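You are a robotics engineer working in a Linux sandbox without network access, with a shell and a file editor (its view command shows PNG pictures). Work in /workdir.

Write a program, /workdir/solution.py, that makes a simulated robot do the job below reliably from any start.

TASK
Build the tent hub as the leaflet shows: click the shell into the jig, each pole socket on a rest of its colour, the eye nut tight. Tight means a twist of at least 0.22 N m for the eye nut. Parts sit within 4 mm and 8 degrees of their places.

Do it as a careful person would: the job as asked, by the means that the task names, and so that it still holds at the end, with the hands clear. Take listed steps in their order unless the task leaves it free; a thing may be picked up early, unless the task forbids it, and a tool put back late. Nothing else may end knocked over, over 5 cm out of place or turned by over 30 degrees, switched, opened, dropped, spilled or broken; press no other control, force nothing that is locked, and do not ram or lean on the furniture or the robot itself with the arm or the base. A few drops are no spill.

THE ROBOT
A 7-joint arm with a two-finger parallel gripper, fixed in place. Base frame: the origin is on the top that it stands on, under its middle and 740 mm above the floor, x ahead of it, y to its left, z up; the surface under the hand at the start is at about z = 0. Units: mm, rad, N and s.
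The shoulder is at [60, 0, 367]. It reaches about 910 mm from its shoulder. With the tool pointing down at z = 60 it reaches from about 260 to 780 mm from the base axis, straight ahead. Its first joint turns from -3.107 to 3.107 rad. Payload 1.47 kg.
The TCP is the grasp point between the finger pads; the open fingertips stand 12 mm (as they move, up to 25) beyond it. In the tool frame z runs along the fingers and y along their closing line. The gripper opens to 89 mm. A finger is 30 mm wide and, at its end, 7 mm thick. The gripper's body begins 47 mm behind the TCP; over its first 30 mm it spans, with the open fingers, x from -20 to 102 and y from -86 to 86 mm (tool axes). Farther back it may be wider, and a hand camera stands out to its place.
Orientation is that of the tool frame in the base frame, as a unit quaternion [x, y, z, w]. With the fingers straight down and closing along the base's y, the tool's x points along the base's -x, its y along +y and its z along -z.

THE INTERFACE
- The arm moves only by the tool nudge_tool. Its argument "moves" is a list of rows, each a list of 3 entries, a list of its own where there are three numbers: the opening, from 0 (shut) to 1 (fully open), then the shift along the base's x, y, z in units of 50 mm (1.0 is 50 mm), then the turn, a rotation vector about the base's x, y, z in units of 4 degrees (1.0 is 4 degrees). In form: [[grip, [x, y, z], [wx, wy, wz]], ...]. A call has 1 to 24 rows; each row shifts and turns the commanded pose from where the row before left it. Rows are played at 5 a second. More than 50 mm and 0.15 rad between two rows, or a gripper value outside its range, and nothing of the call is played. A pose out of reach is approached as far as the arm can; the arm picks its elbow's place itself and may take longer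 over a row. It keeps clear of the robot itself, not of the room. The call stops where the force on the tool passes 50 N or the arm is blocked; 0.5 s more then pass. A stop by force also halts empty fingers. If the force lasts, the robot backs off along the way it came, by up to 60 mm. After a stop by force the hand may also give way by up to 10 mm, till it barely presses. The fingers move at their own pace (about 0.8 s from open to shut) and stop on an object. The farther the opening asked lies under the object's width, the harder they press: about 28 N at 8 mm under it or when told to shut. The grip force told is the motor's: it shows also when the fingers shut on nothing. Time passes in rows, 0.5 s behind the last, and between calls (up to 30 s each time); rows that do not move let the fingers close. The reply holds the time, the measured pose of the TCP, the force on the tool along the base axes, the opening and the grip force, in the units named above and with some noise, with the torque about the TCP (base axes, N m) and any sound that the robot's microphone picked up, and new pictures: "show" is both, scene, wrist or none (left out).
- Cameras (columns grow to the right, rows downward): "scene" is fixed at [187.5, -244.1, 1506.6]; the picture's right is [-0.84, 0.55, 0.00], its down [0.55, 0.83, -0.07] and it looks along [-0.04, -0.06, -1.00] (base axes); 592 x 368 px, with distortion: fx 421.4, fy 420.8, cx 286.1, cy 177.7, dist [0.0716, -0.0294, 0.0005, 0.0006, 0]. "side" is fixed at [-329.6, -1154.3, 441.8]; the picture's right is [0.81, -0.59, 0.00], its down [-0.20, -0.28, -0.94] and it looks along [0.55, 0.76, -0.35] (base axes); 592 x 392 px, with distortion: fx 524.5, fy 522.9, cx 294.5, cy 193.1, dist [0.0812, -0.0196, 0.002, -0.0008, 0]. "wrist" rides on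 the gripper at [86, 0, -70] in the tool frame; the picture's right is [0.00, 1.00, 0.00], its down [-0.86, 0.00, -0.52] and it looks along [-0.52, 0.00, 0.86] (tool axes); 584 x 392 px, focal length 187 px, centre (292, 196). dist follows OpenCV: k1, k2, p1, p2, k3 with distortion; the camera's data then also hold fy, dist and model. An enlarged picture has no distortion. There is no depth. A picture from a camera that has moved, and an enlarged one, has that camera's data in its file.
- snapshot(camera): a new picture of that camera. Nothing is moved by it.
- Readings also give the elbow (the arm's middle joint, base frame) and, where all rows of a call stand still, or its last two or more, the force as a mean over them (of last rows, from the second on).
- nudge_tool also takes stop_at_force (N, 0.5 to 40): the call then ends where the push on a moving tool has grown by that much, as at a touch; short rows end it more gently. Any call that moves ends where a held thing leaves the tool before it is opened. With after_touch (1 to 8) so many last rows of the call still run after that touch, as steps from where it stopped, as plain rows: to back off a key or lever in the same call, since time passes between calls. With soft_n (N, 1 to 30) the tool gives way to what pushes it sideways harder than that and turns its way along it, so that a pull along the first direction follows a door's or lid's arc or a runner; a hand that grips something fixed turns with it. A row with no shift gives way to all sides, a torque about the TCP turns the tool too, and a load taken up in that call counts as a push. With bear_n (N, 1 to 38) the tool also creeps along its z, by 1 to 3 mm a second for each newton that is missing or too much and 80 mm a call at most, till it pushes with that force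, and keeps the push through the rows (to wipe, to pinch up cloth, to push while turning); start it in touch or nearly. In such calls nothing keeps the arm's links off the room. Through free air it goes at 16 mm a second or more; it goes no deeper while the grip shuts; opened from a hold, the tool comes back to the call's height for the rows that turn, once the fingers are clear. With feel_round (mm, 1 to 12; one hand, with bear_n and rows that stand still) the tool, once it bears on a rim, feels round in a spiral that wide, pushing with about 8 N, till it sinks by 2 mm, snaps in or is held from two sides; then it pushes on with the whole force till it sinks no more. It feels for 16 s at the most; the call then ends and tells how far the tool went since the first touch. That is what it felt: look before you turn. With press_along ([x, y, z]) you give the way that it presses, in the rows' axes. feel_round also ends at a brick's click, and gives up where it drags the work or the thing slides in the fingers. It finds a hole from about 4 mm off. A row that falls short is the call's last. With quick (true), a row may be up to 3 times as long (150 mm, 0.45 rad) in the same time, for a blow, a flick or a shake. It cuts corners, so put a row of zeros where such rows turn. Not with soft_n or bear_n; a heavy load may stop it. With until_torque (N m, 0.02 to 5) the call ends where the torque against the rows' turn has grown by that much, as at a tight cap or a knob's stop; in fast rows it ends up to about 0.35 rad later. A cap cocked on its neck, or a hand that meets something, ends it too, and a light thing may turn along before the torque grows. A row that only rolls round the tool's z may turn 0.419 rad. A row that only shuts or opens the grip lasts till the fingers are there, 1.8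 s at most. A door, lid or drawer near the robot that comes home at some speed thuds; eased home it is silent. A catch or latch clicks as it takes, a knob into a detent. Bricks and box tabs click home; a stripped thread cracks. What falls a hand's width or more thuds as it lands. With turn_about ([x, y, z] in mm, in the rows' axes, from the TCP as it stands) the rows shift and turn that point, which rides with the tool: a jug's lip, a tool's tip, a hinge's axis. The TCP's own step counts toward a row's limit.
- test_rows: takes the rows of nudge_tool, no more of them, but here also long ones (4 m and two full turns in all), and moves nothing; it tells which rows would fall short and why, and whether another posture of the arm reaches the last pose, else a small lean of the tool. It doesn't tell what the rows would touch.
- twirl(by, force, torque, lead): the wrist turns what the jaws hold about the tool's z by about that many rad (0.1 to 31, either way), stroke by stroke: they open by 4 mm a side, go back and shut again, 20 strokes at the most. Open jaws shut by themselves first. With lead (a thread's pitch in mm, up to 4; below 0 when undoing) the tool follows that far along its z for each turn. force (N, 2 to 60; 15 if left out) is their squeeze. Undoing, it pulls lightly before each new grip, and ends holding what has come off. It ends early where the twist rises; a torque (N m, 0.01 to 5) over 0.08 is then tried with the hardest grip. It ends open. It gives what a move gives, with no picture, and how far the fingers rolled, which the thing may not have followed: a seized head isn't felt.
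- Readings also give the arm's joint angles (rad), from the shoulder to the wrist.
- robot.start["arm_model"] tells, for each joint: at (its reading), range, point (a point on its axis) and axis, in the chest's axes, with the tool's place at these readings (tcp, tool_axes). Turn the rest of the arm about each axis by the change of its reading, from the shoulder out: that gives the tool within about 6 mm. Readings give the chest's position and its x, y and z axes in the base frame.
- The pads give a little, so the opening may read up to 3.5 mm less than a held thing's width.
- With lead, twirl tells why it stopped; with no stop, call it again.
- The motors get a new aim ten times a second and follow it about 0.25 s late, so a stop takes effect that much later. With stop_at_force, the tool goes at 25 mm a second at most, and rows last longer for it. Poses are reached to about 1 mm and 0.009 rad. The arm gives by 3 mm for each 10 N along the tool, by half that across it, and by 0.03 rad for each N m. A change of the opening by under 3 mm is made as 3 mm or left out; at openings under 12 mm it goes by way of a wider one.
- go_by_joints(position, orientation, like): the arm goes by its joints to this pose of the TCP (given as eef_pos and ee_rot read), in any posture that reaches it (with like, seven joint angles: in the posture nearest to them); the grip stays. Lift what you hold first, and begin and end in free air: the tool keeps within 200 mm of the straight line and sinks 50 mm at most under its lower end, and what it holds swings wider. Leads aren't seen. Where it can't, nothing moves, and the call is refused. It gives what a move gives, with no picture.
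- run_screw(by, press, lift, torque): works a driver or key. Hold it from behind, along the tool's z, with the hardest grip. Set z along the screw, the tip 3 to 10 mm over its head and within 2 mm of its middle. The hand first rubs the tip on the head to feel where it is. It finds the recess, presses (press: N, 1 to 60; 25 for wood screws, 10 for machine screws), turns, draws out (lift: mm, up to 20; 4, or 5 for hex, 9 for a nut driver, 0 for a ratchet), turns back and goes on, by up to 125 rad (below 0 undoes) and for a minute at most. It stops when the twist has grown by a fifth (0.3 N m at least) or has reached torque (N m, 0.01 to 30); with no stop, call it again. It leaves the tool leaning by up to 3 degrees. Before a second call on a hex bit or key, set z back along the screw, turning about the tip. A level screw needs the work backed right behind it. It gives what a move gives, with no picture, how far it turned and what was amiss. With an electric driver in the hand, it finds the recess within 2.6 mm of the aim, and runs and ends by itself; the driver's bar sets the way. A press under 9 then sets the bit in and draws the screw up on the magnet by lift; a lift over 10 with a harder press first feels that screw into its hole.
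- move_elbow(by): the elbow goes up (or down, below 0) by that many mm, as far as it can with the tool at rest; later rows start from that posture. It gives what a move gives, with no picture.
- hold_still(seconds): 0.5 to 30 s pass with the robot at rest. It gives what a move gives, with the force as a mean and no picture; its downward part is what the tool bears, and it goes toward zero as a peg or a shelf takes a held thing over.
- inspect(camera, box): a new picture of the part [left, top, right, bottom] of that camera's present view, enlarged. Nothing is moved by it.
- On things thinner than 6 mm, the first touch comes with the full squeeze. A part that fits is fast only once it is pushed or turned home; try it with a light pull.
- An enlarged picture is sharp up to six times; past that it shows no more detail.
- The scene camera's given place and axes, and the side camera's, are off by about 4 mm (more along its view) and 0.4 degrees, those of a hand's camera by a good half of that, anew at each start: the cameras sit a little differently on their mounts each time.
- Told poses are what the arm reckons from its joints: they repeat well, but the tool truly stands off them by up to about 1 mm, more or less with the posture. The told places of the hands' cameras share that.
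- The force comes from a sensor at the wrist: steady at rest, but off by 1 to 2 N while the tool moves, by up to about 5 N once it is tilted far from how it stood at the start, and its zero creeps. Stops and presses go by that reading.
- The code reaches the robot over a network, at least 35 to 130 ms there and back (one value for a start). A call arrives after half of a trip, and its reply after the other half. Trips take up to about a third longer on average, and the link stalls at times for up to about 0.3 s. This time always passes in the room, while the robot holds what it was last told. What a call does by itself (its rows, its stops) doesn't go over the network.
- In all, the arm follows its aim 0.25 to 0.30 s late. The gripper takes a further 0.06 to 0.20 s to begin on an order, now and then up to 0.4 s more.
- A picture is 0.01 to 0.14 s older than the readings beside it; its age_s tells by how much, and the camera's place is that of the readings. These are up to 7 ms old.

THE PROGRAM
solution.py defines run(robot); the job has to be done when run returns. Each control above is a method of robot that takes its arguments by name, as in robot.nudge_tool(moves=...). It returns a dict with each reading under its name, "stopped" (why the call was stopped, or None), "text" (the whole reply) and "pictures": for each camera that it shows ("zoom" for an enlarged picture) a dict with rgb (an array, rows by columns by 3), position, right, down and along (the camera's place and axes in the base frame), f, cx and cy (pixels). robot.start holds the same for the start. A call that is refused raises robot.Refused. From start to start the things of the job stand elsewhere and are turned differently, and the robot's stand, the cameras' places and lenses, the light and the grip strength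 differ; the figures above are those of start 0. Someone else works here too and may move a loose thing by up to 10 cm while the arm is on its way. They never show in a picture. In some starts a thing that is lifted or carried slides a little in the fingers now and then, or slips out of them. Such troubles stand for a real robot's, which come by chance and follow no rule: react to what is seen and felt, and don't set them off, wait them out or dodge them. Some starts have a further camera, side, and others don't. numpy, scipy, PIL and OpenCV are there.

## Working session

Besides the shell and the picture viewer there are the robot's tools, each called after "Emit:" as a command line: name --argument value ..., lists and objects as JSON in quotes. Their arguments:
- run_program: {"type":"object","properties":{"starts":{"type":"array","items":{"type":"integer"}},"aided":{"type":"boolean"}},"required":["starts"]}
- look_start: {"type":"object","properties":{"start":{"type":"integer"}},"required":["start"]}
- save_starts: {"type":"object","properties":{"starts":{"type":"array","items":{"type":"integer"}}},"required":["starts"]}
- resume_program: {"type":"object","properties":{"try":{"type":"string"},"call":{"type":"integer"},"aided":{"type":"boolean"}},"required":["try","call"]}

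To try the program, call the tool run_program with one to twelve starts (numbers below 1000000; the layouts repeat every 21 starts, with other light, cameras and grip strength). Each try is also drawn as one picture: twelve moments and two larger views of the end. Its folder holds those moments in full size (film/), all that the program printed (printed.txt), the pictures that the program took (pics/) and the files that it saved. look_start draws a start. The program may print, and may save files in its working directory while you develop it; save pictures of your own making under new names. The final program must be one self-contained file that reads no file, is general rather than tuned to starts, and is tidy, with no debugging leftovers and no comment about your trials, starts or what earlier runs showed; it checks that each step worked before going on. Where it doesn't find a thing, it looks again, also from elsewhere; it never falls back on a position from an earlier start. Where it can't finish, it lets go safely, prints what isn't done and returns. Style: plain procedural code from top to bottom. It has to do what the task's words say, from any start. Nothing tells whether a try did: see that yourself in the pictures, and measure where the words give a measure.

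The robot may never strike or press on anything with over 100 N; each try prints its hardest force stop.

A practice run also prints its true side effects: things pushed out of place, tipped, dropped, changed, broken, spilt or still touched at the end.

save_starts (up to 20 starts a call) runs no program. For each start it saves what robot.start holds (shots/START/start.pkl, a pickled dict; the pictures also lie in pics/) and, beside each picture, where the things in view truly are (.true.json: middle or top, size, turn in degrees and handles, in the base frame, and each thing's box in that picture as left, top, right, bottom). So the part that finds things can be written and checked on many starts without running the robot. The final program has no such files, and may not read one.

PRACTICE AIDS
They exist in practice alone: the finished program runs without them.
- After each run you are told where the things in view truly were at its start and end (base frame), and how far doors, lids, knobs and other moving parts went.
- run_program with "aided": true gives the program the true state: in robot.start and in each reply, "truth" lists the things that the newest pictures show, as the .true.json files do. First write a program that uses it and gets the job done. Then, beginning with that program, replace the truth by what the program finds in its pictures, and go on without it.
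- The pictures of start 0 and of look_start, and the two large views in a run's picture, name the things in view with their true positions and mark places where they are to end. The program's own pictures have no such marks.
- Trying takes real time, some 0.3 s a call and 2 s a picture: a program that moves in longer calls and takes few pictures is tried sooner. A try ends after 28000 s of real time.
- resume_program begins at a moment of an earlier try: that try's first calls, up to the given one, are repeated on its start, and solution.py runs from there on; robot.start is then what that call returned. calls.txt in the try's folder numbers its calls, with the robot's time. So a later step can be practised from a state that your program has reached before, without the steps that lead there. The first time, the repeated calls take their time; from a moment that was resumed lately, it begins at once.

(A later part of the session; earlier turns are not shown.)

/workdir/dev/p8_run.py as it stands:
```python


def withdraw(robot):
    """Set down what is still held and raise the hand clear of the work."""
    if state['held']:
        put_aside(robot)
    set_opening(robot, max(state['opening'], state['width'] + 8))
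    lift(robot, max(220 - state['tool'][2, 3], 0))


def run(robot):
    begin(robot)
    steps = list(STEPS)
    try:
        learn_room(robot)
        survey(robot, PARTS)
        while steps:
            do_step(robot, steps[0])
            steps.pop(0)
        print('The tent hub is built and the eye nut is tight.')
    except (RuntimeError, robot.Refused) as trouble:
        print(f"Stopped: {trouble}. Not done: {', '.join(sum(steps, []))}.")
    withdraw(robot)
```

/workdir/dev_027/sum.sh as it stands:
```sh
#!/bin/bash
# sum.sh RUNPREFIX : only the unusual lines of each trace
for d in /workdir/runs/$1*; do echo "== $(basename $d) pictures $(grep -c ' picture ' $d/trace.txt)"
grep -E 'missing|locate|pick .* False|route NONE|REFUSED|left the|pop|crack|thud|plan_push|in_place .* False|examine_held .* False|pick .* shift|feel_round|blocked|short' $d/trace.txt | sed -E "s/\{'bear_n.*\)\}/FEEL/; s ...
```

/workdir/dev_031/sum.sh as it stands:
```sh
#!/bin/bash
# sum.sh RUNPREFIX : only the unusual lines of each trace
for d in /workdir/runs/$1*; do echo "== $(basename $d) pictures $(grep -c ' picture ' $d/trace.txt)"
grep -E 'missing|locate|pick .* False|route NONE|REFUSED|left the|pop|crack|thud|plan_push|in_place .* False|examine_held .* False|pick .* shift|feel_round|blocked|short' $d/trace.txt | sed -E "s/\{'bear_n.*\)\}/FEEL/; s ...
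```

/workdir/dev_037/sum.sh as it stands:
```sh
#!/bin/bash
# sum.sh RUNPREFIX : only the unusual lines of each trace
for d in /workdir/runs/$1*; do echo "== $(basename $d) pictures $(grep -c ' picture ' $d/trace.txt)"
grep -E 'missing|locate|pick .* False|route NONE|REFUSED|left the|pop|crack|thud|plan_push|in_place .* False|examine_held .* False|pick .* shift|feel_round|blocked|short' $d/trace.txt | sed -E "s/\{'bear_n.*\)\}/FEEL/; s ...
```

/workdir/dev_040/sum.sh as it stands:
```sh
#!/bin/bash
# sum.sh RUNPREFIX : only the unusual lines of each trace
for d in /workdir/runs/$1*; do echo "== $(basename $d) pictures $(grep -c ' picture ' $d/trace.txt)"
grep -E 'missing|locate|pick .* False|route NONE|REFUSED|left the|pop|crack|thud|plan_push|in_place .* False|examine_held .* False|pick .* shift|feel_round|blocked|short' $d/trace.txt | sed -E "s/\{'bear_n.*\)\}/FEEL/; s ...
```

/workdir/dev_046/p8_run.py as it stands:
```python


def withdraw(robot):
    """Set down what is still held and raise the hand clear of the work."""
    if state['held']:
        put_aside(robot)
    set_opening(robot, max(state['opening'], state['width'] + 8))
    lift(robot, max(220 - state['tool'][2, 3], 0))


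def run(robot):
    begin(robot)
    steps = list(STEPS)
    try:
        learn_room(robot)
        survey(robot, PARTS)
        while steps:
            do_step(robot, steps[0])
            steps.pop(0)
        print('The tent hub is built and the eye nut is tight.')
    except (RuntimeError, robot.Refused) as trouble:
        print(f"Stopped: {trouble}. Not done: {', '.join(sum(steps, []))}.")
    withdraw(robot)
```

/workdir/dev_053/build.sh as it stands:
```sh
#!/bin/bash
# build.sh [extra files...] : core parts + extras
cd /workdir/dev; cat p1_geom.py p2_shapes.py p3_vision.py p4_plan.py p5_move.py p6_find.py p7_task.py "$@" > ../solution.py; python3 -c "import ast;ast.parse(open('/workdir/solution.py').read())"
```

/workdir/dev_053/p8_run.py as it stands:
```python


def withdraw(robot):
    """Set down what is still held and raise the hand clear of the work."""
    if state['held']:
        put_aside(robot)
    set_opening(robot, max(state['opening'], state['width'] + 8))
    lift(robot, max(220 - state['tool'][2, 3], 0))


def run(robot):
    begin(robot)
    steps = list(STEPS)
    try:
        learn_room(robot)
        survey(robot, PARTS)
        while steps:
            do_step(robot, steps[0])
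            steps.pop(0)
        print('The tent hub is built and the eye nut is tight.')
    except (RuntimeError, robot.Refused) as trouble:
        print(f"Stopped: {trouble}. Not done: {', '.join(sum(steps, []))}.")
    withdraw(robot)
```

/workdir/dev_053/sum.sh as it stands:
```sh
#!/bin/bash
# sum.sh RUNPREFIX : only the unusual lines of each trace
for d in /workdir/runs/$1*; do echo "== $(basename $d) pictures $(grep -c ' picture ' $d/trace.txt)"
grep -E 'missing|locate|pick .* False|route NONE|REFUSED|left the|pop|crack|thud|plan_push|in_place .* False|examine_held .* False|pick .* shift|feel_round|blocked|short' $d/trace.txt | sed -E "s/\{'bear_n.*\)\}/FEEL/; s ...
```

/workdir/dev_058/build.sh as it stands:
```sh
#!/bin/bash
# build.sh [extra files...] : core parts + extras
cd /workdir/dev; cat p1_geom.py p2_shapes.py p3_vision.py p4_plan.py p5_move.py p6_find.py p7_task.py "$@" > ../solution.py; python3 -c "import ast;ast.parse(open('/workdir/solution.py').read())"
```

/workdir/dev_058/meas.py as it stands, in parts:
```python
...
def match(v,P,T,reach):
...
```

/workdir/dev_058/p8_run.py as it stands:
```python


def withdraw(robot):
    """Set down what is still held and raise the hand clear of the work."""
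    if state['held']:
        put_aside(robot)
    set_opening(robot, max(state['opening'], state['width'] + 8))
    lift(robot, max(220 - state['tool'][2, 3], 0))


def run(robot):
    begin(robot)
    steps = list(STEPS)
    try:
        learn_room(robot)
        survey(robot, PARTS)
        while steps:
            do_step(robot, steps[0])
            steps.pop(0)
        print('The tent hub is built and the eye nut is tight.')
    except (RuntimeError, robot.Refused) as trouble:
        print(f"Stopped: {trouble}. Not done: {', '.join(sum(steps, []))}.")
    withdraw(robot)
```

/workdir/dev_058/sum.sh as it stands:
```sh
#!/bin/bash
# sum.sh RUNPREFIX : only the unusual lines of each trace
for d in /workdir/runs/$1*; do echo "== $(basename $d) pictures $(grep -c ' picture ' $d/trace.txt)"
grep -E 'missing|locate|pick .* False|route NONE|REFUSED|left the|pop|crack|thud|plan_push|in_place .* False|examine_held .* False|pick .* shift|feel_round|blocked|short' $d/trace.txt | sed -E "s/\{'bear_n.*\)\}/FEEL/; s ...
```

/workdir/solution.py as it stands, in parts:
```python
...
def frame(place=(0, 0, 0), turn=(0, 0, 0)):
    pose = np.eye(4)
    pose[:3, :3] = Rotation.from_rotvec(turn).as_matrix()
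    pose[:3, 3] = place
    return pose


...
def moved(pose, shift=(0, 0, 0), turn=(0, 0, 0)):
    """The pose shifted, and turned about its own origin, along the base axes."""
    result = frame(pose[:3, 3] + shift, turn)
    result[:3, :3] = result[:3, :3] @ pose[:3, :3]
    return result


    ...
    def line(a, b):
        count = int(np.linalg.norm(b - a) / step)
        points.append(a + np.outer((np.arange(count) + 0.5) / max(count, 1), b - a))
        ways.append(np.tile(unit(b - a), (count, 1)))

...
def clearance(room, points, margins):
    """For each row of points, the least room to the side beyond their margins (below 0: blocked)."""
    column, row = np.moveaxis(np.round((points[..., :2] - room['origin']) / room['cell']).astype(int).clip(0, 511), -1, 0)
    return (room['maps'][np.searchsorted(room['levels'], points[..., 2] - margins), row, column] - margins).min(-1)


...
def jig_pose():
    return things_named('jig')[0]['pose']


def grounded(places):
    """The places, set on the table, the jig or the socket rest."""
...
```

```bash
cd /workdir; for d in runs/060*; do echo $d $(grep -oE "heard: [a-z ,]+" $d/trace.txt | cut -c8- | tr '\n' '|'); done; N=14 W=130 dev/sum.sh 060 | grep -v "DROP in row 2\|row 2: DROP\|FEEL"
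```

```text
runs/060_start120 snap|thud |
runs/060_start121 snap|
runs/060_start122 snap|
runs/060_start123 snap|
runs/060_start124 snap|
runs/060_start125 snap|
runs/060_start126 snap|
runs/060_start127 snap|
runs/060_start128 snap|
runs/060_start129 snap|
runs/060_start77 snap|
runs/060_start8 snap|
== 060_start120 pictures 77
  > survey missing [] (63.6s)
193 go_by   t355 [333.2 -88.8 125.8] F [0.3, 2.8, -0.1] T 0.09 w 13.2 0.0 [-0.42  0.11  0.09  2.56  0.02  0.86  0.05] DROP
  > locate blue socket mark 0.02 [317.1 -71.7  15. ] tilt 82.5 yaw -31.5
== 060_start121 pictures 75
  > route NONE
  > survey missing [] (25.2s)
  > pick buffer ring seat False
  > locate buffer ring mark 0.10 [ 569.5 -342.2    0.7] tilt 2.3 yaw 34.6
247 go_by   t411 [ 754.1 -368.7   77.8] F [0.4, 1.6, 0.4] T -0.04 w 0.0 15.6 [-0.18  1.25 -0.44  1.13  0.03  0.29  0.73] DROP
  > locate washer mark 0.08 [ 756.7 -391.4    1.2] tilt 4.6 yaw -16.9
313 go_by   t523 [ 452.6 -295.3   92.2] F [0.8, 0.6, 0.6] T -0.01 w 0.0 23.1 [-0.63  0.48 -0.02  2.15  0.03  0.5   0.87] DROP
  > locate eye nut mark 0.01 [ 462.1 -304.    16.4] tilt 76.2 yaw 33.5 (21.7s)
== 060_start122 pictures 72
  > survey missing [] (35.1s)
  > plan_pick eye nut shift cost 3.1 [ 387.7 -226.8   25.7] tilt 0.0 yaw 67.9 op 50.8
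  > plan_pick eye nut shift cost 1.6 [ 388.7 -228.7   25.7] tilt 0.0 yaw 63.2 op 50.8
  > pick eye nut shift True
== 060_start123 pictures 64
  > survey missing [] (30.0s)
  > plan_pick blue socket seat cost inf False op None
  > plan_pick blue socket shift cost inf False op None
  > plan_push blue socket ('[150.9 305.7  34.8] tilt 0.0 yaw 15.8', array([155., 292.,  35.]), array([167., 249.,  35.]))
  > plan_pick blue socket seat cost inf False op None
  > plan_pick blue socket shift cost 17.5 [194.3 167.9  34.4] tilt 43.0 yaw -83.1 op 29.8
  > plan_pick blue socket shift cost 12.3 [197.8 153.8  30.2] tilt 10.0 yaw 107.4 op 24.3
  > plan_pick blue socket shift cost 11.5 [197.4 155.8  30.3] tilt 10.0 yaw 107.4 op 24.3
  > pick blue socket shift True
== 060_start124 pictures 77
  > survey missing [] (47.5s)
  > plan_pick red socket shift cost 10.0 [ 193.6 -108.5   33.2] tilt 42.2 yaw -84.4 op 29.8
  > plan_pick red socket shift cost 8.2 [ 194.1 -119.    31.9] tilt 35.0 yaw -79.9 op 29.8
  > pick red socket shift True
== 060_start125 pictures 70
  > survey missing [] (42.5s)
== 060_start126 pictures 65
  > survey missing [] (31.5s)
  > plan_pick red socket seat cost inf False op None
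  > plan_pick red socket shift cost 11.9 [ 179.  -216.3   31.7] tilt 28.0 yaw 6.2 op 24.3
  > plan_pick red socket shift cost 9.8 [ 178.2 -215.3   31.7] tilt 28.0 yaw 4.5 op 24.3
  > pick red socket shift False
  > plan_pick red socket seat cost inf False op None
  > plan_pick red socket shift cost 10.2 [ 173.8 -217.6   31.9] tilt 14.8 yaw 5.7 op 24.3
  > pick red socket shift False
  > locate red socket mark 0.10 [ 147.6 -205.5    8.9] tilt 89.6 yaw -176.2
== 060_start127 pictures 80
  > survey missing [] (42.9s)
  > pick shell seat False
  > locate shell mark 0.16 [ 334.3 -296.3    0. ] tilt 0.0 yaw 104.0 (33.3s)
== 060_start128 pictures 61
  > route NONE
  > survey missing [] (29.3s)
== 060_start129 pictures 65
  > survey missing [] (35.4s)
== 060_start77 pictures 89
  > survey missing [] (39.9s)
  > pick red socket seat False
  > locate red socket mark 0.06 [166.6 -73.2   9.1] tilt 89.5 yaw 58.6
  > plan_pick red socket shift cost 11.7 [188.  -44.2  33.2] tilt 35.3 yaw 61.7 op 29.8
  > plan_pick red socket shift cost 10.1 [188.4 -43.7  33.2] tilt 35.3 yaw 61.6 op 29.8
  > pick red socket shift True
178 go_by   t319 [404.3  73.9 108.3] F [-0.3, -0.4, -0.2] T 0.0 w 13.3 0.0 [ 0.19  0.13  0.02  2.66  0.    0.37 -0.57] DROP
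  > locate blue socket mark 0.13 [344.4 131.6   9. ] tilt 89.6 yaw 32.8
  > locate blue socket mark -0.15 [530.8  -0.7  56.1] tilt 46.4 yaw -45.2
  > locate blue socket mark -0.30 [554.2  -4.4  45.7] tilt 49.0 yaw -87.3
  > survey missing []
  > plan_pick eye nut stand cost inf False op None
  > plan_pick eye nut shift cost inf False op None
  > plan_push eye nut ('[ 846.5 -180.2   33.9] tilt 36.0 yaw 7.1', array([ 846., -180.,   34.]), array([ 802., -188.,   34.]))
== 060_start8 pictures 79
  > survey missing [] (97.0s)
  > plan_pick red socket seat cost inf False op None
  > plan_pick red socket shift cost inf False op None
  > plan_pick red socket shift cost 4.1 [280.9 131.9  35.3] tilt 0.0 yaw 45.0 op 29.8
  > plan_pick blue socket seat cost inf False op None
  > plan_pick blue socket shift cost inf False op None
  > plan_push blue socket ('[345.7 141.1  45.5] tilt 0.0 yaw -44.6', array([336., 131.,  45.]), array([304.,  99.,  45.]))
  > plan_pick blue socket seat cost inf False op None
  > plan_pick blue socket shift cost inf False op None
  > plan_pick blue socket shift cost 4.0 [266.8  60.2  38.3] tilt 14.0 yaw 46.0 op 29.8
  > in_place cover False q 0.45 off [-1.2  0.5  0.1] turn [-0.   0.3  0. ]
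  > pick cover seat False
```

```bash
cd /workdir; cat > dev/t_drop.py <<'EOF'
import re,glob,numpy as np
rows=[]
for f in sorted(glob.glob('/workdir/runs/0[3-6]*/trace.txt')):
    L=open(f).read().split('\n'); held=None; prev=None
    for i,l in enumerate(L):
        m=re.match(r'  > pick (.*) (seat|shift|stand) True',l)
        if m: held=m[1]
        m=re.match(r'(\d+) (go_by|nudge).* t(\d+) \[(.*?)\] F',l)
        if not m: continue
        p=np.array(m[4].split(),float)
        if 'held thing left' in l and held and not (held=='eye nut' and ' w 13' in l) and prev is not None:
            found=None
            for l2 in L[i+1:i+160]:
                mm=re.match(r'  > locate %s mark (\S+) \[(.*?)\]'%held,l2)
                if mm and float(mm[1])>-0.1: found=np.array(mm[2].split(),float); break
                mm=re.match(r'  > adopt .*%s \[(.*?)\] tilt'%held,l2)
                if mm: found=np.array(mm[1].split(),float); break
                if 'plan_pick' in l2: break
            rows.append((f.split('/')[3],m[2],held,p,np.linalg.norm((p-prev)[:2]),found)); held=None
        prev=p
for r in rows:
    print('%-14s %s %-12s z %3.0f leg %3.0f'%(r[0],r[1],r[2],r[3][2],r[4]), 'lost' if r[5] is None else 'dist %3.0f z %.0f'%(np.linalg.norm((r[5]-r[3])[:2]),r[5][2]))
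EOF
python3 dev/t_drop.py | sort -k3,4 | cut -c1-90
```

```text
031_start28    nudge blue socket  z 108 leg   1 dist  11 z 9
037_start26    nudge blue socket  z  77 leg   0 dist   4 z 17
039_start43    nudge blue socket  z  66 leg   1 lost
039_start53    go_by blue socket  z  85 leg  84 dist  56 z 15
040_start66    go_by blue socket  z 112 leg 368 dist  52 z 9
040_start66    nudge blue socket  z  67 leg   0 lost
050_start87    go_by blue socket  z  90 leg  94 dist 174 z 9
050_start91    nudge blue socket  z  63 leg 130 dist  22 z 9
050_start94    go_by blue socket  z 101 leg 256 dist 177 z 9
053_start100   go_by blue socket  z 126 leg 198 dist  42 z 21
053_start97    go_by blue socket  z  94 leg  63 dist  81 z 9
056_start97    nudge blue socket  z  62 leg   0 dist   9 z 10
058_start108   go_by blue socket  z  84 leg  76 dist  75 z 9
060_start120   go_by blue socket  z 126 leg 138 dist  23 z 15
060_start77    go_by blue socket  z 108 leg  94 dist  83 z 9
031_start28    go_by buffer ring  z 104 leg 111 dist  29 z 1
047_start81    nudge cover        z  62 leg   0 lost
031_start34    go_by eye nut      z  70 leg  21 dist  71 z 15
036_start35    nudge eye nut      z 105 leg   1 lost
037_start32    go_by eye nut      z  92 leg  81 dist  28 z 15
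037_start38    nudge eye nut      z  50 leg   1 lost
038_start59    nudge eye nut      z  81 leg   0 dist   4 z 0
038_start60    nudge eye nut      z 108 leg   0 lost
039_start52    nudge eye nut      z 109 leg   1 lost
046_start68    go_by eye nut      z  97 leg  85 dist  13 z 15
046_start68    nudge eye nut      z 109 leg   0 lost
047_start78    go_by eye nut      z 138 leg 140 dist  19 z 17
047_start80    go_by eye nut      z  75 leg  86 dist  29 z 15
047_start80    nudge eye nut      z  81 leg   0 dist  13 z 0
047_start80    nudge eye nut      z 109 leg   0 lost
047_start82    nudge eye nut      z 107 leg   0 lost
047_start83    nudge eye nut      z 108 leg   0 lost
050_start89    go_by eye nut      z  99 leg  98 dist  65 z 20
050_start95    nudge eye nut      z 107 leg   0 lost
053_start101   go_by eye nut      z 119 leg 122 dist  50 z 15
053_start106   nudge eye nut      z 108 leg   0 lost
053_start98    nudge eye nut      z  92 leg   1 dist  61 z 16
058_start108   nudge eye nut      z 108 leg   0 lost
058_start116   nudge eye nut      z  81 leg   0 dist  29 z 16
058_start118   go_by eye nut      z  80 leg   2 lost
058_start118   nudge eye nut      z  63 leg   0 dist  19 z 15
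059_start118   nudge eye nut      z 140 leg   0 dist  22 z 18
060_start121   go_by eye nut      z  92 leg  30 dist  13 z 16
030_start5     go_by red socket   z  64 leg   0 dist  15 z 9
030_start5     nudge red socket   z  65 leg   1 dist   2 z 9
030_start5     nudge red socket   z  66 leg   0 dist  10 z 9
031_start28    nudge red socket   z  65 leg   0 dist   5 z 17
031_start28    nudge red socket   z 124 leg   1 dist   3 z 17
038_start42    go_by red socket   z  67 leg  40 dist  31 z 9
039_start45    go_by red socket   z  82 leg  77 dist 110 z 9
039_start45    nudge red socket   z  63 leg   1 dist   7 z 10
039_start50    go_by red socket   z  81 leg 125 dist  20 z 17
039_start52    nudge red socket   z 105 leg   0 dist   9 z 17
040_start72    go_by red socket   z 107 leg 166 dist  71 z 9
047_start73    go_by red socket   z  98 leg 248 dist  57 z 10
047_start77    go_by red socket   z  91 leg  93 lost
050_start87    go_by red socket   z  80 leg  73 dist   8 z 9
053_start107   nudge red socket   z 110 leg  69 dist   1 z 9
058_start112   go_by red socket   z  80 leg  11 dist  10 z 17
058_start119   nudge red socket   z  64 leg   0 dist   5 z 9
058_start119   nudge red socket   z  74 leg   1 dist  11 z 16
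031_start23    nudge shell        z  68 leg   0 lost
037_start32    go_by shell        z 124 leg 291 dist  98 z 2
050_start94    go_by shell        z 120 leg 142 dist  82 z 2
058_start116   nudge shell        z  94 leg   0 dist   2 z 0
038_start56    nudge washer       z  62 leg   0 dist   1 z 2
040_start66    nudge washer       z  59 leg   1 lost
058_start118   nudge washer       z  62 leg   0 lost
060_start121   go_by washer       z  78 leg  40 dist  23 z 1
```

```bash
cd /workdir; cat > dev/t_speed.py <<'EOF'
import re,glob,numpy as np
R=[]
for d in sorted(glob.glob('/workdir/runs/060*')):
    T={int(l.split()[0]):float(l.split()[1]) for l in open(d+'/calls.txt') if l[0].isdigit()}
    prev=None
    for l in open(d+'/trace.txt'):
        m=re.match(r'(\d+) go_by.* t(\d+) \[(.*?)\] F.* w (\S+) \S+ \[(.*?)\]',l)
        if m:
            n=int(m[1]); p=np.array(m[3].split(),float); q=np.array(m[5].split(),float)
            if prev and prev[0]==n-1 and 'left' not in l: R.append((np.abs(q-prev[2]).max(),np.abs(q-prev[2])[:6].max(),np.linalg.norm(p-prev[1]),T[n]-T[n-1]))
            prev=(n,p,q)
R=np.array(sorted(R)); np.set_printoptions(precision=2,suppress=True)
print(len(R)); print(R[::max(len(R)//30,1)])
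EOF
python3 dev/t_speed.py; grep -n -A3 -B12 "DROP\|held thing left" runs/047_start77/trace.txt | head -40 | cut -c1-170
```

```text
83
[[  0.1    0.07  41.06   1.  ]
 [  0.2    0.2  104.55   1.2 ]
 [  0.3    0.3   82.06   1.2 ]
 [  0.4    0.4  159.98   1.4 ]
 [  0.42   0.42  13.96   1.3 ]
 [  0.53   0.53 118.13   1.4 ]
 [  0.58   0.58  27.83   1.5 ]
 [  0.58   0.58 153.16   1.5 ]
 [  0.61   0.61 164.81   2.3 ]
 [  0.64   0.64 116.47   1.5 ]
 [  0.69   0.69  39.39   1.7 ]
 [  0.73   0.73 130.23   1.8 ]
 [  0.76   0.76 193.     1.7 ]
 [  0.77   0.77 219.95   1.6 ]
 [  0.78   0.72 298.24   1.7 ]
 [  0.79   0.79 119.63   2.  ]
 [  0.82   0.81  28.58   1.8 ]
 [  0.83   0.83  86.35   1.7 ]
 [  0.84   0.84  73.4    1.8 ]
 [  0.86   0.69 306.84   2.7 ]
 [  0.9    0.9  190.65   1.9 ]
 [  0.91   0.91  58.36   1.9 ]
 [  0.92   0.66  25.56   1.8 ]
 [  0.95   0.54  14.49   2.  ]
 [  0.95   0.95 256.92   1.9 ]
 [  0.96   0.96 196.11   2.1 ]
 [  0.98   0.98 225.96   2.  ]
 [  1.     0.6   52.09   2.2 ]
 [  1.05   0.48  16.1    2.1 ]
 [  1.12   1.12 188.65   2.1 ]
 [  1.15   0.62 289.81   2.3 ]
 [  1.17   1.17  70.21   2.2 ]
 [  1.32   0.63  27.18   2.3 ]
 [  1.33   0.68  40.4    2.3 ]
 [  1.43   1.43  84.68   2.4 ]
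 [  1.52   0.58 262.34   2.6 ]
 [  1.58   1.58  68.     2.6 ]
 [  2.43   0.43   1.61   4.5 ]
 [  2.68   0.37   0.62   4.6 ]
 [  2.79   0.4    0.45   4.1 ]
 [  2.86   0.35   0.64   4.2 ]
 [  2.95   0.44   0.4    4.2 ]]
161-109 go_by   t200 [252.5 -48.8  88.6] F [-0.2, -0.3, -0.1] T -0.01 w 25.9 0.1 [-0.63 -0.12  0.42  3.05  0.32  0.38  1.65]  
162-110 nudge 1  t202 [252.5 -48.8  88.6] F [-0.2, -0.3, -0.2] T -0.01 w 30.1 0.0   mean force: [-0.19, -0.33, -0.15]
163-111 picture 34 wrist zoom 2.0
164-  > refit red socket q 0.60 [245.6 -52.    9. ] tilt 90.0 yaw 55.0 moved [-0.6 -0.2 -0. ] (0.3s)
165-  > refit socket rest q 0.47 [176.8 119.7  -0. ] tilt 0.0 yaw -50.5 moved [-0.2 -0.5 -0. ] (0.5s)
166-  > plan_pick red socket seat cost 4.2 [251.6 -50.1  30.7] tilt 10.0 yaw -125.0 op 29.8 (0.9s)
167-112 nudge 1  t204 [252.5 -48.8  88.6] F [-0.2, -0.3, -0.2] T -0.01 w 30.1 0.0   
168-113 nudge 4 {'stop_at_force': 6} t206 [252.1 -49.4  50.7] F [-0.2, -0.3, 0.0] T 0.0 w 30.1 0.0   
169-114 nudge 9 {'stop_at_force': 4} t209 [251.3 -49.4  31.2] F [-0.2, -0.2, -0.1] T -0.01 w 30.1 0.0   
170-115 nudge 1  t210 [251.2 -49.4  31.2] F [-0.2, -0.3, 0.1] T -0.01 w 18.5 27.8   mean force: [-0.23, -0.23, 0.05]
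171-116 nudge 4  t211 [251.2 -48.9  65.6] F [-0.1, -0.2, -0.7] T -0.01 w 18.5 28.1   
172-  > pick red socket seat True (2.9s)
173:117 go_by   t214 [343.4 -59.8  91.2] F [-0.2, -0.2, -0.1] T 0.0 w 0.0 22.9 [-0.42  0.05  0.19  2.88 -0.29  0.22  0.52] the held thing left the tool; the commanded pos
174-118 nudge 1  t215 [343.2 -59.7  91.1] F [-0.1, -0.1, 0.0] T 0.0 w 0.0 23.4   mean force: [-0.15, -0.16, -0.02] | heard: thud, thud
175-119 go_by   t218 [372.7 -68.5 220.7] F [-0.2, -0.3, -0.1] T -0.02 w 0.0 22.8 [-0.24 -0.26  0.03  2.62  0.    0.9  -1.75]  heard: thud
176-120 nudge 1  t220 [373.  -68.4 220.6] F [-0.2, -0.2, -0.1] T -0.01 w 88.9 0.0   mean force: [-0.22, -0.25, -0.06]
```

```bash
cd /workdir/dev; cat p1_geom.py; ./build.sh p8_run.py; cd ..; wc solution.py; awk '{print length}' solution.py | sort -n | awk '{a[NR]=$1} END {print "max",a[NR]; c=0; for(i=1;i<=NR;i++) if(a[i]>120) c++; print c, "lines >120"}'; python3 -m pyflakes solution.py 2>&1 | head; python3 - <<'EOF'
import ast,re
s=open('/workdir/solution.py').read(); t=ast.parse(s)
fs=[n for n in t.body if isinstance(n,ast.FunctionDef)]
print(len(fs),'functions; unused:',[f.name for f in fs if len(re.findall(r'\b%s\b'%f.name,s))<2])
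print('no docstring:',[f.name for f in fs if not ast.get_docstring(f)])
print('consts unused:',[n.targets[0].id for n in t.body if isinstance(n,ast.Assign) and isinstance(n.targets[0],ast.Name) and len(re.findall(r'\b%s\b'%n.targets[0].id,s))<2])
EOF
```

```text
from itertools import product

import cv2
import numpy as np
from scipy.ndimage import map_coordinates
from scipy.spatial import ConvexHull
from scipy.spatial.transform import Rotation

X, Y, Z = np.eye(3)
DEG = np.pi / 180


# ---------------------------------------------------------------- poses (4 x 4, mm)

def frame(place=(0, 0, 0), turn=(0, 0, 0)):
    pose = np.eye(4)
    pose[:3, :3] = Rotation.from_rotvec(turn).as_matrix()
    pose[:3, 3] = place
    return pose


def inv(pose):
    return np.linalg.inv(pose)


def put(pose, points):
    return np.asarray(points, float) @ pose[:3, :3].T + pose[:3, 3]


def unit(v):
    return v / (np.linalg.norm(v, axis=-1, keepdims=True) + 1e-12)


def moved(pose, shift=(0, 0, 0), turn=(0, 0, 0)):
    """The pose shifted, and turned about its own origin, along the base axes."""
    result = frame(pose[:3, 3] + shift, turn)
    result[:3, :3] = result[:3, :3] @ pose[:3, :3]
    return result


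def gap(start, end):
    """The shift and the rotation vector from one pose to another."""
    return end[:3, 3] - start[:3, 3], Rotation.from_matrix(end[:3, :3] @ start[:3, :3].T).as_rotvec()


def heading(v):
    return np.arctan2(v[1], v[0])


def around(angle):
    angle = np.asarray(angle, float)
    return np.stack([np.cos(angle), np.sin(angle), 0 * angle], -1)


# ---------------------------------------------------------------- shapes: lists of convex solids

def solid(points, **curves):
    hull = ConvexHull(points)
    return dict(faces=np.unique(hull.equations.round(5), axis=0), corners=hull.points[hull.vertices], **curves)


def block(points):
    hull = ConvexHull(points)
    lines = [hull.points[np.intersect1d(hull.simplices[i], hull.simplices[j])]
             for i, others in enumerate(hull.neighbors) for j in others
             if i < j and hull.equations[i, :3] @ hull.equations[j, :3] < 0.9]
    return solid(points, lines=lines)


def box(xs, ys, zs, pose=np.eye(4)):
    return block(put(pose, [(x, y, z) for x in xs for y in ys for z in zs]))


def prism(half, zs, angle):
    """An upright prism, mirrored about its x axis and turned by the angle."""
    return block(put(frame(turn=angle * Z), [(x, s * y, z) for x, y in half for s in (-1, 1) for z in zs]))


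def tube(radius, low, high, hole=0):
    rim = radius * around(np.arange(24) * 15 * DEG)
    rims = [(r, z) for r in (radius, hole) if r for z in (low, high)]
    return solid(np.vstack([rim + low * Z, rim + high * Z]), rims=rims, side=(radius, low, high))


def ball(radius, z):
    points = [np.cos(a) * around(b) + np.sin(a) * Z for a in np.arange(-75, 76, 30) * DEG for b in np.arange(8) * 45 * DEG]
    return solid(radius * np.array(points) + z * Z, ball=(radius, z))


def hoop(radius, wire, z):
    rim = (radius + wire) * around(np.arange(12) * 30 * DEG)[:, [0, 2, 1]] + z * Z
    return solid(np.vstack([rim - wire * Y, rim + wire * Y]), hoop=(radius, wire, z))


def depth(shape, points):
    """How far the points lie outside the shape (below 0: inside)."""
    return np.min([(points @ s['faces'][:, :3].T + s['faces'][:, 3]).max(-1) for s in shape], axis=0)


def hidden(shape, points, eye):
    """Which points the shape hides from the eye."""
    result = np.zeros(len(points), bool)
    for s in shape:
        if 'hoop' in s:
            continue
        near = points @ s['faces'][:, :3].T + s['faces'][:, 3] + 0.15
        rate = (eye - points) @ s['faces'][:, :3].T + 1e-9
        cross = -near / rate
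        result |= np.where(rate < 0, cross, 0).max(1).clip(0) < np.where(rate > 0, cross, 1).min(1).clip(None, 1)
    return result


def outline(shape, eye, step):
    """Points and directions along the edges and contours that the eye sees, in the shape's axes."""
    points, ways = [], []

    def line(a, b):
        count = int(np.linalg.norm(b - a) / step)
        points.append(a + np.outer((np.arange(count) + 0.5) / max(count, 1), b - a))
        ways.append(np.tile(unit(b - a), (count, 1)))

    def circle(radius, u, v):
        angles = np.linspace(0, 2 * np.pi, max(8, int(2 * np.pi * radius / step)), endpoint=False)[:, None]
        return radius * (np.cos(angles) * u + np.sin(angles) * v), np.cos(angles) * v - np.sin(angles) * u

    for s in shape:
        for a, b in s.get('lines', []):
            line(a, b)
        for radius, z in s.get('rims', []):
            rim, way = circle(radius, X, Y)
            points.append(rim + z * Z)
            ways.append(way)
        for centre, u, v in s.get('ovals', []):
            rim, way = circle(np.linalg.norm(u), unit(u), v / np.linalg.norm(u))
            points.append(rim + centre)
            ways.append(unit(way))
        if 'side' in s and np.hypot(*eye[:2]) > 1.5 * s['side'][0]:
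            radius, low, high = s['side']
            for sign in (-1, 1):
                foot = radius * around(heading(eye) + sign * np.arccos(radius / np.hypot(*eye[:2])))
                line(foot + low * Z, foot + high * Z)
        if 'ball' in s:
            radius, z = s['ball']
            sight = unit(eye - z * Z)
            u = unit(np.cross(sight, Z))
            rim, way = circle(radius, u, np.cross(sight, u))
            points.append(rim + z * Z)
            ways.append(way)
        if 'hoop' in s:
            radius, wire, z = s['hoop']
            rim, way = circle(radius, X, Z)
            for sign in (-1, 1):
                points.append(rim + z * Z + sign * wire * unit(np.cross(way, eye - rim - z * Z)))
                ways.append(way)
    points, ways = np.vstack(points), np.vstack(ways)
    seen = ~hidden(shape, points, eye)
    return points[seen], ways[seen]
 1737 11216 84785 solution.py
max 152
53 lines >120
python3.13: No module named pyflakes
145 functions; unused: []
no docstring: ['frame', 'inv', 'put', 'unit', 'heading', 'around', 'solid', 'block', 'box', 'tube', 'ball', 'hoop', 'jig_shape', 'shell_shape', 'board_shape', 'spots', 'corners_of', 'axes_of', 'project', 'pixel_size', 'sample', 'in_sight', 'grid', 'middle_of', 'share_seen', 'frames', 'put_all', 'hand_clearance', 'outward', 'radius', 'things_named', 'others', 'close_to', 'spun', 'note', 'stay', 'set_opening', 'lift', 'jig_pose', 'shown', 'missing', 'forget', 'mark_of', 'adopt', 'alike', 'holding', 'height_over', 'begin', 'run']
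consts unused: []
```

```bash
cd /workdir/dev; cp ../solution.py /tmp/before_tidy.py; for f in p[1-8]*.py; do awk -v f=${f:0:2} 'length>120 {print f":"NR":"length": "$0}' $f; done
```

```text
p1:86:123:     points = [np.cos(a) * around(b) + np.sin(a) * Z for a in np.arange(-75, 76, 30) * DEG for b in np.arange(8) * 45 * DEG]
p2:58:124:                5 * around(np.arange(12) * 1.1) + np.outer(np.linspace(-10, 44, 12), Z), 49, 360, frame(9 * Z, 90 * DEG * Y))
p2:62:125:     'socket rest': model(board_shape(), np.array([(x, y, 8) for x in (-105, -35, 35, 105) for y in (-40, 0, 48)]), 134, 180),
p2:89:121:              block([(s * x, t * y, z) for s in (-1, 1) for t in (-1, 1) for x, y, z in ((22, 52, -43), (39, 47, -150))]),
p3:85:121:     found = sample(field, view['centre'].astype(np.float32) + view['f'] * local[..., :2] / np.maximum(local[..., 2:], 1))
p3:98:129:     return [frame(turn=turn * Z) @ thing['lying'] for turn in np.arange(0, thing['repeat'] or 1e-6, 1.5 * grain / thing['size'])]
p3:121:122:             results += [(scores[i], moved(pose, shifts[i])) for i in np.argsort(-scores)[:1 if len(attitudes) > 1 else 8]]
p3:124:127:         if len(best) < count and all(np.linalg.norm(middle_of(name, pose) - middle_of(name, other)) > 15 for _, other in best):
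p3:167:121:         step = np.linalg.solve(slopes.T @ (slopes * w[:, None]) + np.diag(hold), slopes.T @ (w * offsets) - hold * drift)
p3:212:126:         step = solve(*map(np.concatenate, zip(*parts)), [20, 20, 0.01, 1e-5, 1e-5, 0.2] + [3] * 3 + [0.006] * 3, drift, reach)
p4:48:122:         joints = np.clip(joints + step / np.maximum(np.abs(step).max(1, keepdims=True) / 0.4, 1), low + 0.08, high - 0.08)
p4:60:136:     levels = np.unique([0, *range(20, 140, 12), *range(140, 280, 30), *(np.ceil(c[:, 2].max() * 2 - 0.01) / 2 for c in solids)]).clip(0)
p4:77:122:     column, row = np.moveaxis(np.round((points[..., :2] - room['origin']) / room['cell']).astype(int).clip(0, 511), -1, 0)
p4:170:124:     for rise, (out, low), bend in sorted(options, key=lambda option: option[0] + 0.2 * option[1][0] + 0.6 * abs(option[2])):
p4:174:124:         if min(hand_clearance(room, slides, state['width'], -3).min(), clearance(open_room, put_all(slides, load), 5).min(),
p4:183:130:         if np.isfinite(costs[1:]).all() and min(hand_clearance(room, across, state['width'], 10).min(), arm_clearance(path).min(),
p4:226:128:                  for at in (-8, -1, 5, 10, 22, 34, 45) for side in (-1, 1) for roll in (-10, -5, 0, 5, 10) for pitch in pitches]
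p4:228:146:         grips = [(put(pose, height * Z), side * around(heading(pose[:3, 0]) + turn * DEG) if turn else side * pose[:3, 0], pitch, 0.2 * abs(turn))
p4:231:132:         grips = [(put(pose, height * Z), side * pose[:3, 1], pitch, 0) for side in (-1, 1) for pitch in np.arange(-64, 65, 4) * DEG]
p4:233:125:         grips = [(put(pose, height * Z), side * pose[:3, 1], pitch, 3 * abs(pitch)) for side in (-1, 1) for pitch in pitches]
p4:236:123:                  for way in around(np.arange(36) * 10 * DEG) for pitch, aside in [*product(pitches, [0]), (0, -8), (0, 8)]]
p4:245:123:         return [jig @ frame({'shell': 4.2, 'buffer ring': 18.2, 'cover': 36.2, 'washer': 53.7, 'eye nut': 61.4}[name] * Z)]
p4:276:123:         attitudes = [(frame(12 * abs(np.sin(lean)) * Z, lean * X), 12 * abs(lean)) for lean in np.arange(-12, 13, 6) * DEG]
p4:306:122:     return [(cost, poses[keep[i]], joints) for cost, i, joints in rated(tools[keep], costs[keep], room, width + 7, spare)]
p4:341:130:             ways.append((150 / (clearance(room, track[-1] * [1, 1, 0] + 4 * Z, 0) + 15) + max(end - 650, 250 - end, 0) / 15, way))
p4:361:128:         touches = [((rear - back * along) * [1, 1, 0] + height * Z, back, lean / 10 + height / 10 + back / 20 - quarter % 2 / 2)
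p4:363:124:         touches.append((hole, 0, abs(tool[2, 1]) * 3 + 3 * (0.6 - abs(tool[2, 0])) if name == 'eye nut' else 8 + lean / 10))
p4:366:152:             options.append((first, moved(first, 15 * Z * (back == 0)), moved(first, back * along), moved(first, back * along + 45 * way), cost + extra))
p5:12:124:                  force=np.array(reply['contact_force']), clicked='snap' in heard or state['clicked'] and 'pop' not in heard)
p5:25:132:         rows += [[state['opening'] / 89, (way / 50).tolist(), (turn / count / 4 / DEG).tolist()] for way in np.diff(places, axis=0)]
p5:89:123:     picture = robot.inspect(camera=camera, box=np.round([*(centre - half), *(centre + half)]).tolist())['pictures']['zoom']
p5:91:129:     return view_of(picture, axes_of(picture) @ state['fix'][camera], screens + [(hand_shape(state['width'])[1:], state['tool'])])
p6:11:134:            'cover': (range(0, 41, 10), [0]), 'washer': (range(0, 91, 18), [0]), 'eye nut': ((0, 68, 86, 104, 122), range(0, 180, 30))}
p6:19:123:     return (frame(place, (heading(outward(place)) + spin * DEG) * Z) @ frame(turn=np.pi * X) @ frame(turn=pitch * DEG * Y))
p6:95:126:     colours = np.sum([sample(view['rgb'], project(view, rests)) * in_sight(view, rests)[..., None] for view in close], (0, 2))
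p6:143:125:             sightings.append(((score + good) / 2 - PARTS[name][1] - max(0.85 - share_seen(view, name, pose), 0), name, pose))
p6:150:122:     for score, pose in search([view], 'socket rest', jig_pose()[:3, 3] + places[np.linalg.norm(places, axis=1) > 170], 6):
p6:151:126:         pose, good = max((fit([view], 'socket rest', pose @ frame(turn=turn * Z), FLAT, (8, 5, 3, 2)) for turn in (0, np.pi)),
p6:159:121:     """Look over the table patch by patch, from several places and with both cameras, till the wanted parts are found."""
p6:175:126:             if set(wanted) & set(missing()) and in_sight(camera_view(camera), patch[None])[0] and near == (camera == 'wrist'):
p6:226:122:         best = max(best, refined(views, name, best[2] @ frame(middle + step[3:], step[:3]) @ frame(-middle)), key=mark_of)
p6:231:121:     """Update the loose parts that the views show. Those that have left their places are forgotten; gives their names."""
p6:286:133:         starts = [(pose @ frame(x * X, turn * Z), 0.06 * (x == 0) + 0.02 * (turn == 0)) for x in (0, -41, 41) for turn in (0, np.pi)]
p6:288:123:         starts += [(start, 0) for _, start in search([view], name, grounded(middle_of(name, pose) + grid(reach, 2)), 2, 3)]
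p6:315:138:         if other['name'] in (*PARTS, 'socket rest') and not other.get('seated') and share_seen(view, other['name'], other['pose']) > 0.45:
p6:356:126:     slid, better = max((fit([view], name, start, [1, 0.5, 1, 0.02, 0.05, 0.05], (2.5, 1.5, 1, 0.7, 0.5)) for start in starts),
p7:17:126:     return state['held'] is not None and abs(state['width'] - state['held_width']) < 2.5 and state['reply']['grasp_force'] > 3
p7:121:122:         wrist, weight = (-2.6, 4) if (state['held']['name'], errand) == ('eye nut', 'seat') else (state['joints'][6], 0.5)
p7:218:121:     """Lower a socket whose neck has met an edge of its narrow slot, giving way to the side. Tells whether it is down."""
p7:234:125:         shift = put(frame(turn=turn), arm) - arm + PITCH * turn / 2 / np.pi + GIVE * np.clip(state['force'] - 1.5 * Z, -4, 4)
p7:266:136:     pose = frame(foot + (height - below + fingertip(FORK)) * Z, (heading(state['tool'][:3, 1]) - np.pi / 2) * Z) @ frame(turn=np.pi * Y)
p7:267:123:     move(robot, [moved(pose, turn=turn * Z) for turn in np.linspace(0, np.pi * (state['joints'][6] > 0.4), 4)], swing=0.14)
p7:402:125:                  held=None, refused=[], tried=[], doubted=[], lost={}, table=[], things=[dict(name='stand', pose=np.eye(4))],
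```

```bash
cd /workdir/dev; cat > /tmp/tidy.py <<'EOF'
import re,glob
files={f[13:15]:f for f in glob.glob('/workdir/dev/p[1-8]_*.py')}
src={k:open(f).read().split('\n') for k,f in files.items()}
# (file, line, [text before which to break])
B=[('p1',86,['for a in']),('p2',58,['frame(9 * Z']),('p2',62,['134, 180']),('p2',89,['for x, y, z in']),
('p3',85,['+ view[\'f\']']),('p3',98,['for turn in']),('p3',121,['for i in']),('p3',124,['for _, other']),('p3',167,['slopes.T @ (w * offsets)']),
('p3',212,['[20, 20']),('p4',48,['low + 0.08']),('p4',60,['*(np.ceil']),('p4',77,['-1, 0)']),('p4',170,['key=lambda']),('p4',174,['clearance(open_room']),
('p4',183,['arm_clearance']),('p4',226,['for roll in']),('p4',228,['side * around']),('p4',231,['for side in']),('p4',233,['for side in']),('p4',236,['for pitch, aside']),
('p4',245,["'washer'"]),('p4',276,['for lean in']),('p4',306,['for cost, i']),('p4',341,['+ max(end']),('p4',361,['lean / 10 + height']),('p4',363,["if name =="]),
('p4',366,['moved(first, back * along + 45']),('p5',12,['clicked=']),('p5',25,['for way in']),('p5',89,['box=']),('p5',91,['screens + [']),
('p6',11,["'eye nut'"]),('p6',19,['@ frame(turn=np.pi']),('p6',95,['for view in']),('p6',143,['- max(0.85']),('p6',150,["jig_pose()"]),('p6',151,['for turn in']),
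('p6',226,['key=mark_of']),('p6',286,['for x in']),('p6',288,['grounded(']),('p6',356,['for start in']),('p7',234,['GIVE * np.clip']),
('p7',267,['swing=']),('p7',402,['things=['])]
def opener(lines,n,col):
    """column after the innermost bracket still open at (n, col)"""
    stack=[]; start=n
    while start>0 and not re.match(r'^(def |[A-Z_]+ = )',lines[start]): start-=1
    for i in range(start,n+1):
        text=lines[i] if i<n else lines[i][:col]
        if text.strip().startswith('"""') or text.strip().endswith('"""'): continue
        text=re.sub(r"'[^']*'",lambda m:'_'*len(m[0]),text)
        for j,c in enumerate(text):
            if c in '([{': stack.append(j+1)
            elif c in ')]}' and stack: stack.pop()
    return stack[-1] if stack else None
for k,n,marks in sorted(B,key=lambda b:-b[1]):
    L=src[k]; line=L[n-1]; col=line.rindex(marks[0]); ind=opener(L,n-1,col)
    if ind is None: print('no bracket',k,n,line); continue
    L[n-1:n]=[line[:col].rstrip(),' '*ind+line[col:]]
for k,f in files.items(): open(f,'w').write('\n'.join(src[k]))
EOF
python3 /tmp/tidy.py; for f in p[1-8]*.py; do awk -v f=${f:0:2} 'length>120 {print f":"NR":"length": "$0}' $f; done; ./build.sh p8_run.py; diff /tmp/before_tidy.py ../solution.py | grep '^>' | cut -c3- | head -120
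```

```text
no bracket p7 234         shift = put(frame(turn=turn), arm) - arm + PITCH * turn / 2 / np.pi + GIVE * np.clip(state['force'] - 1.5 * Z, -4, 4)
p4:236:123:                   side * around(heading(pose[:3, 0]) + turn * DEG) if turn else side * pose[:3, 0], pitch, 0.2 * abs(turn))
p6:165:121:     """Look over the table patch by patch, from several places and with both cameras, till the wanted parts are found."""
p6:181:126:             if set(wanted) & set(missing()) and in_sight(camera_view(camera), patch[None])[0] and near == (camera == 'wrist'):
p6:238:121:     """Update the loose parts that the views show. Those that have left their places are forgotten; gives their names."""
p6:324:138:         if other['name'] in (*PARTS, 'socket rest') and not other.get('seated') and share_seen(view, other['name'], other['pose']) > 0.45:
p7:17:126:     return state['held'] is not None and abs(state['width'] - state['held_width']) < 2.5 and state['reply']['grasp_force'] > 3
p7:121:122:         wrist, weight = (-2.6, 4) if (state['held']['name'], errand) == ('eye nut', 'seat') else (state['joints'][6], 0.5)
p7:218:121:     """Lower a socket whose neck has met an edge of its narrow slot, giving way to the side. Tells whether it is down."""
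p7:234:125:         shift = put(frame(turn=turn), arm) - arm + PITCH * turn / 2 / np.pi + GIVE * np.clip(state['force'] - 1.5 * Z, -4, 4)
p7:266:136:     pose = frame(foot + (height - below + fingertip(FORK)) * Z, (heading(state['tool'][:3, 1]) - np.pi / 2) * Z) @ frame(turn=np.pi * Y)
    points = [np.cos(a) * around(b) + np.sin(a) * Z
              for a in np.arange(-75, 76, 30) * DEG for b in np.arange(8) * 45 * DEG]
               5 * around(np.arange(12) * 1.1) + np.outer(np.linspace(-10, 44, 12), Z), 49, 360,
               frame(9 * Z, 90 * DEG * Y))
    'socket rest': model(board_shape(), np.array([(x, y, 8) for x in (-105, -35, 35, 105) for y in (-40, 0, 48)]),
                         134, 180),
             block([(s * x, t * y, z) for s in (-1, 1) for t in (-1, 1)
                    for x, y, z in ((22, 52, -43), (39, 47, -150))]),
    found = sample(field, view['centre'].astype(np.float32)
                   + view['f'] * local[..., :2] / np.maximum(local[..., 2:], 1))
    return [frame(turn=turn * Z) @ thing['lying']
            for turn in np.arange(0, thing['repeat'] or 1e-6, 1.5 * grain / thing['size'])]
            results += [(scores[i], moved(pose, shifts[i]))
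                        for i in np.argsort(-scores)[:1 if len(attitudes) > 1 else 8]]
        if len(best) < count and all(np.linalg.norm(middle_of(name, pose) - middle_of(name, other)) > 15
                                     for _, other in best):
        step = np.linalg.solve(slopes.T @ (slopes * w[:, None]) + np.diag(hold),
                               slopes.T @ (w * offsets) - hold * drift)
        step = solve(*map(np.concatenate, zip(*parts)),
                     [20, 20, 0.01, 1e-5, 1e-5, 0.2] + [3] * 3 + [0.006] * 3, drift, reach)
        joints = np.clip(joints + step / np.maximum(np.abs(step).max(1, keepdims=True) / 0.4, 1),
                         low + 0.08, high - 0.08)
    levels = np.unique([0, *range(20, 140, 12), *range(140, 280, 30),
                        *(np.ceil(c[:, 2].max() * 2 - 0.01) / 2 for c in solids)]).clip(0)
    column, row = np.moveaxis(np.round((points[..., :2] - room['origin']) / room['cell']).astype(int).clip(0, 511),
                              -1, 0)
    for rise, (out, low), bend in sorted(options,
                                         key=lambda option: option[0] + 0.2 * option[1][0] + 0.6 * abs(option[2])):
        if min(hand_clearance(room, slides, state['width'], -3).min(),
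               clearance(open_room, put_all(slides, load), 5).min(),
        if np.isfinite(costs[1:]).all() and min(hand_clearance(room, across, state['width'], 10).min(),
                                                arm_clearance(path).min(),
                 for at in (-8, -1, 5, 10, 22, 34, 45) for side in (-1, 1)
                 for roll in (-10, -5, 0, 5, 10) for pitch in pitches]
        grips = [(put(pose, height * Z),
                  side * around(heading(pose[:3, 0]) + turn * DEG) if turn else side * pose[:3, 0], pitch, 0.2 * abs(turn))
        grips = [(put(pose, height * Z), side * pose[:3, 1], pitch, 0)
                 for side in (-1, 1) for pitch in np.arange(-64, 65, 4) * DEG]
        grips = [(put(pose, height * Z), side * pose[:3, 1], pitch, 3 * abs(pitch))
                 for side in (-1, 1) for pitch in pitches]
                 for way in around(np.arange(36) * 10 * DEG)
                 for pitch, aside in [*product(pitches, [0]), (0, -8), (0, 8)]]
        return [jig @ frame({'shell': 4.2, 'buffer ring': 18.2, 'cover': 36.2,
                             'washer': 53.7, 'eye nut': 61.4}[name] * Z)]
        attitudes = [(frame(12 * abs(np.sin(lean)) * Z, lean * X), 12 * abs(lean))
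                     for lean in np.arange(-12, 13, 6) * DEG]
    return [(cost, poses[keep[i]], joints)
            for cost, i, joints in rated(tools[keep], costs[keep], room, width + 7, spare)]
            ways.append((150 / (clearance(room, track[-1] * [1, 1, 0] + 4 * Z, 0) + 15)
                         + max(end - 650, 250 - end, 0) / 15, way))
        touches = [((rear - back * along) * [1, 1, 0] + height * Z, back,
                    lean / 10 + height / 10 + back / 20 - quarter % 2 / 2)
        touches.append((hole, 0, abs(tool[2, 1]) * 3 + 3 * (0.6 - abs(tool[2, 0]))
                        if name == 'eye nut' else 8 + lean / 10))
            options.append((first, moved(first, 15 * Z * (back == 0)), moved(first, back * along),
                            moved(first, back * along + 45 * way), cost + extra))
                 force=np.array(reply['contact_force']),
                 clicked='snap' in heard or state['clicked'] and 'pop' not in heard)
        rows += [[state['opening'] / 89, (way / 50).tolist(), (turn / count / 4 / DEG).tolist()]
                 for way in np.diff(places, axis=0)]
    picture = robot.inspect(camera=camera,
                            box=np.round([*(centre - half), *(centre + half)]).tolist())['pictures']['zoom']
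    return view_of(picture, axes_of(picture) @ state['fix'][camera],
                   screens + [(hand_shape(state['width'])[1:], state['tool'])])
           'cover': (range(0, 41, 10), [0]), 'washer': (range(0, 91, 18), [0]),
           'eye nut': ((0, 68, 86, 104, 122), range(0, 180, 30))}
    return (frame(place, (heading(outward(place)) + spin * DEG) * Z)
            @ frame(turn=np.pi * X) @ frame(turn=pitch * DEG * Y))
    colours = np.sum([sample(view['rgb'], project(view, rests)) * in_sight(view, rests)[..., None]
                      for view in close], (0, 2))
            sightings.append(((score + good) / 2 - PARTS[name][1]
                              - max(0.85 - share_seen(view, name, pose), 0), name, pose))
    for score, pose in search([view], 'socket rest',
                              jig_pose()[:3, 3] + places[np.linalg.norm(places, axis=1) > 170], 6):
        pose, good = max((fit([view], 'socket rest', pose @ frame(turn=turn * Z), FLAT, (8, 5, 3, 2))
                          for turn in (0, np.pi)),
        best = max(best, refined(views, name, best[2] @ frame(middle + step[3:], step[:3]) @ frame(-middle)),
                   key=mark_of)
        starts = [(pose @ frame(x * X, turn * Z), 0.06 * (x == 0) + 0.02 * (turn == 0))
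                  for x in (0, -41, 41) for turn in (0, np.pi)]
        starts += [(start, 0) for _, start in search([view], name,
                                                     grounded(middle_of(name, pose) + grid(reach, 2)), 2, 3)]
    slid, better = max((fit([view], name, start, [1, 0.5, 1, 0.02, 0.05, 0.05], (2.5, 1.5, 1, 0.7, 0.5))
                        for start in starts),
    move(robot, [moved(pose, turn=turn * Z) for turn in np.linspace(0, np.pi * (state['joints'][6] > 0.4), 4)],
         swing=0.14)
                 held=None, refused=[], tried=[], doubted=[], lost={}, table=[],
                 things=[dict(name='stand', pose=np.eye(4))],
```

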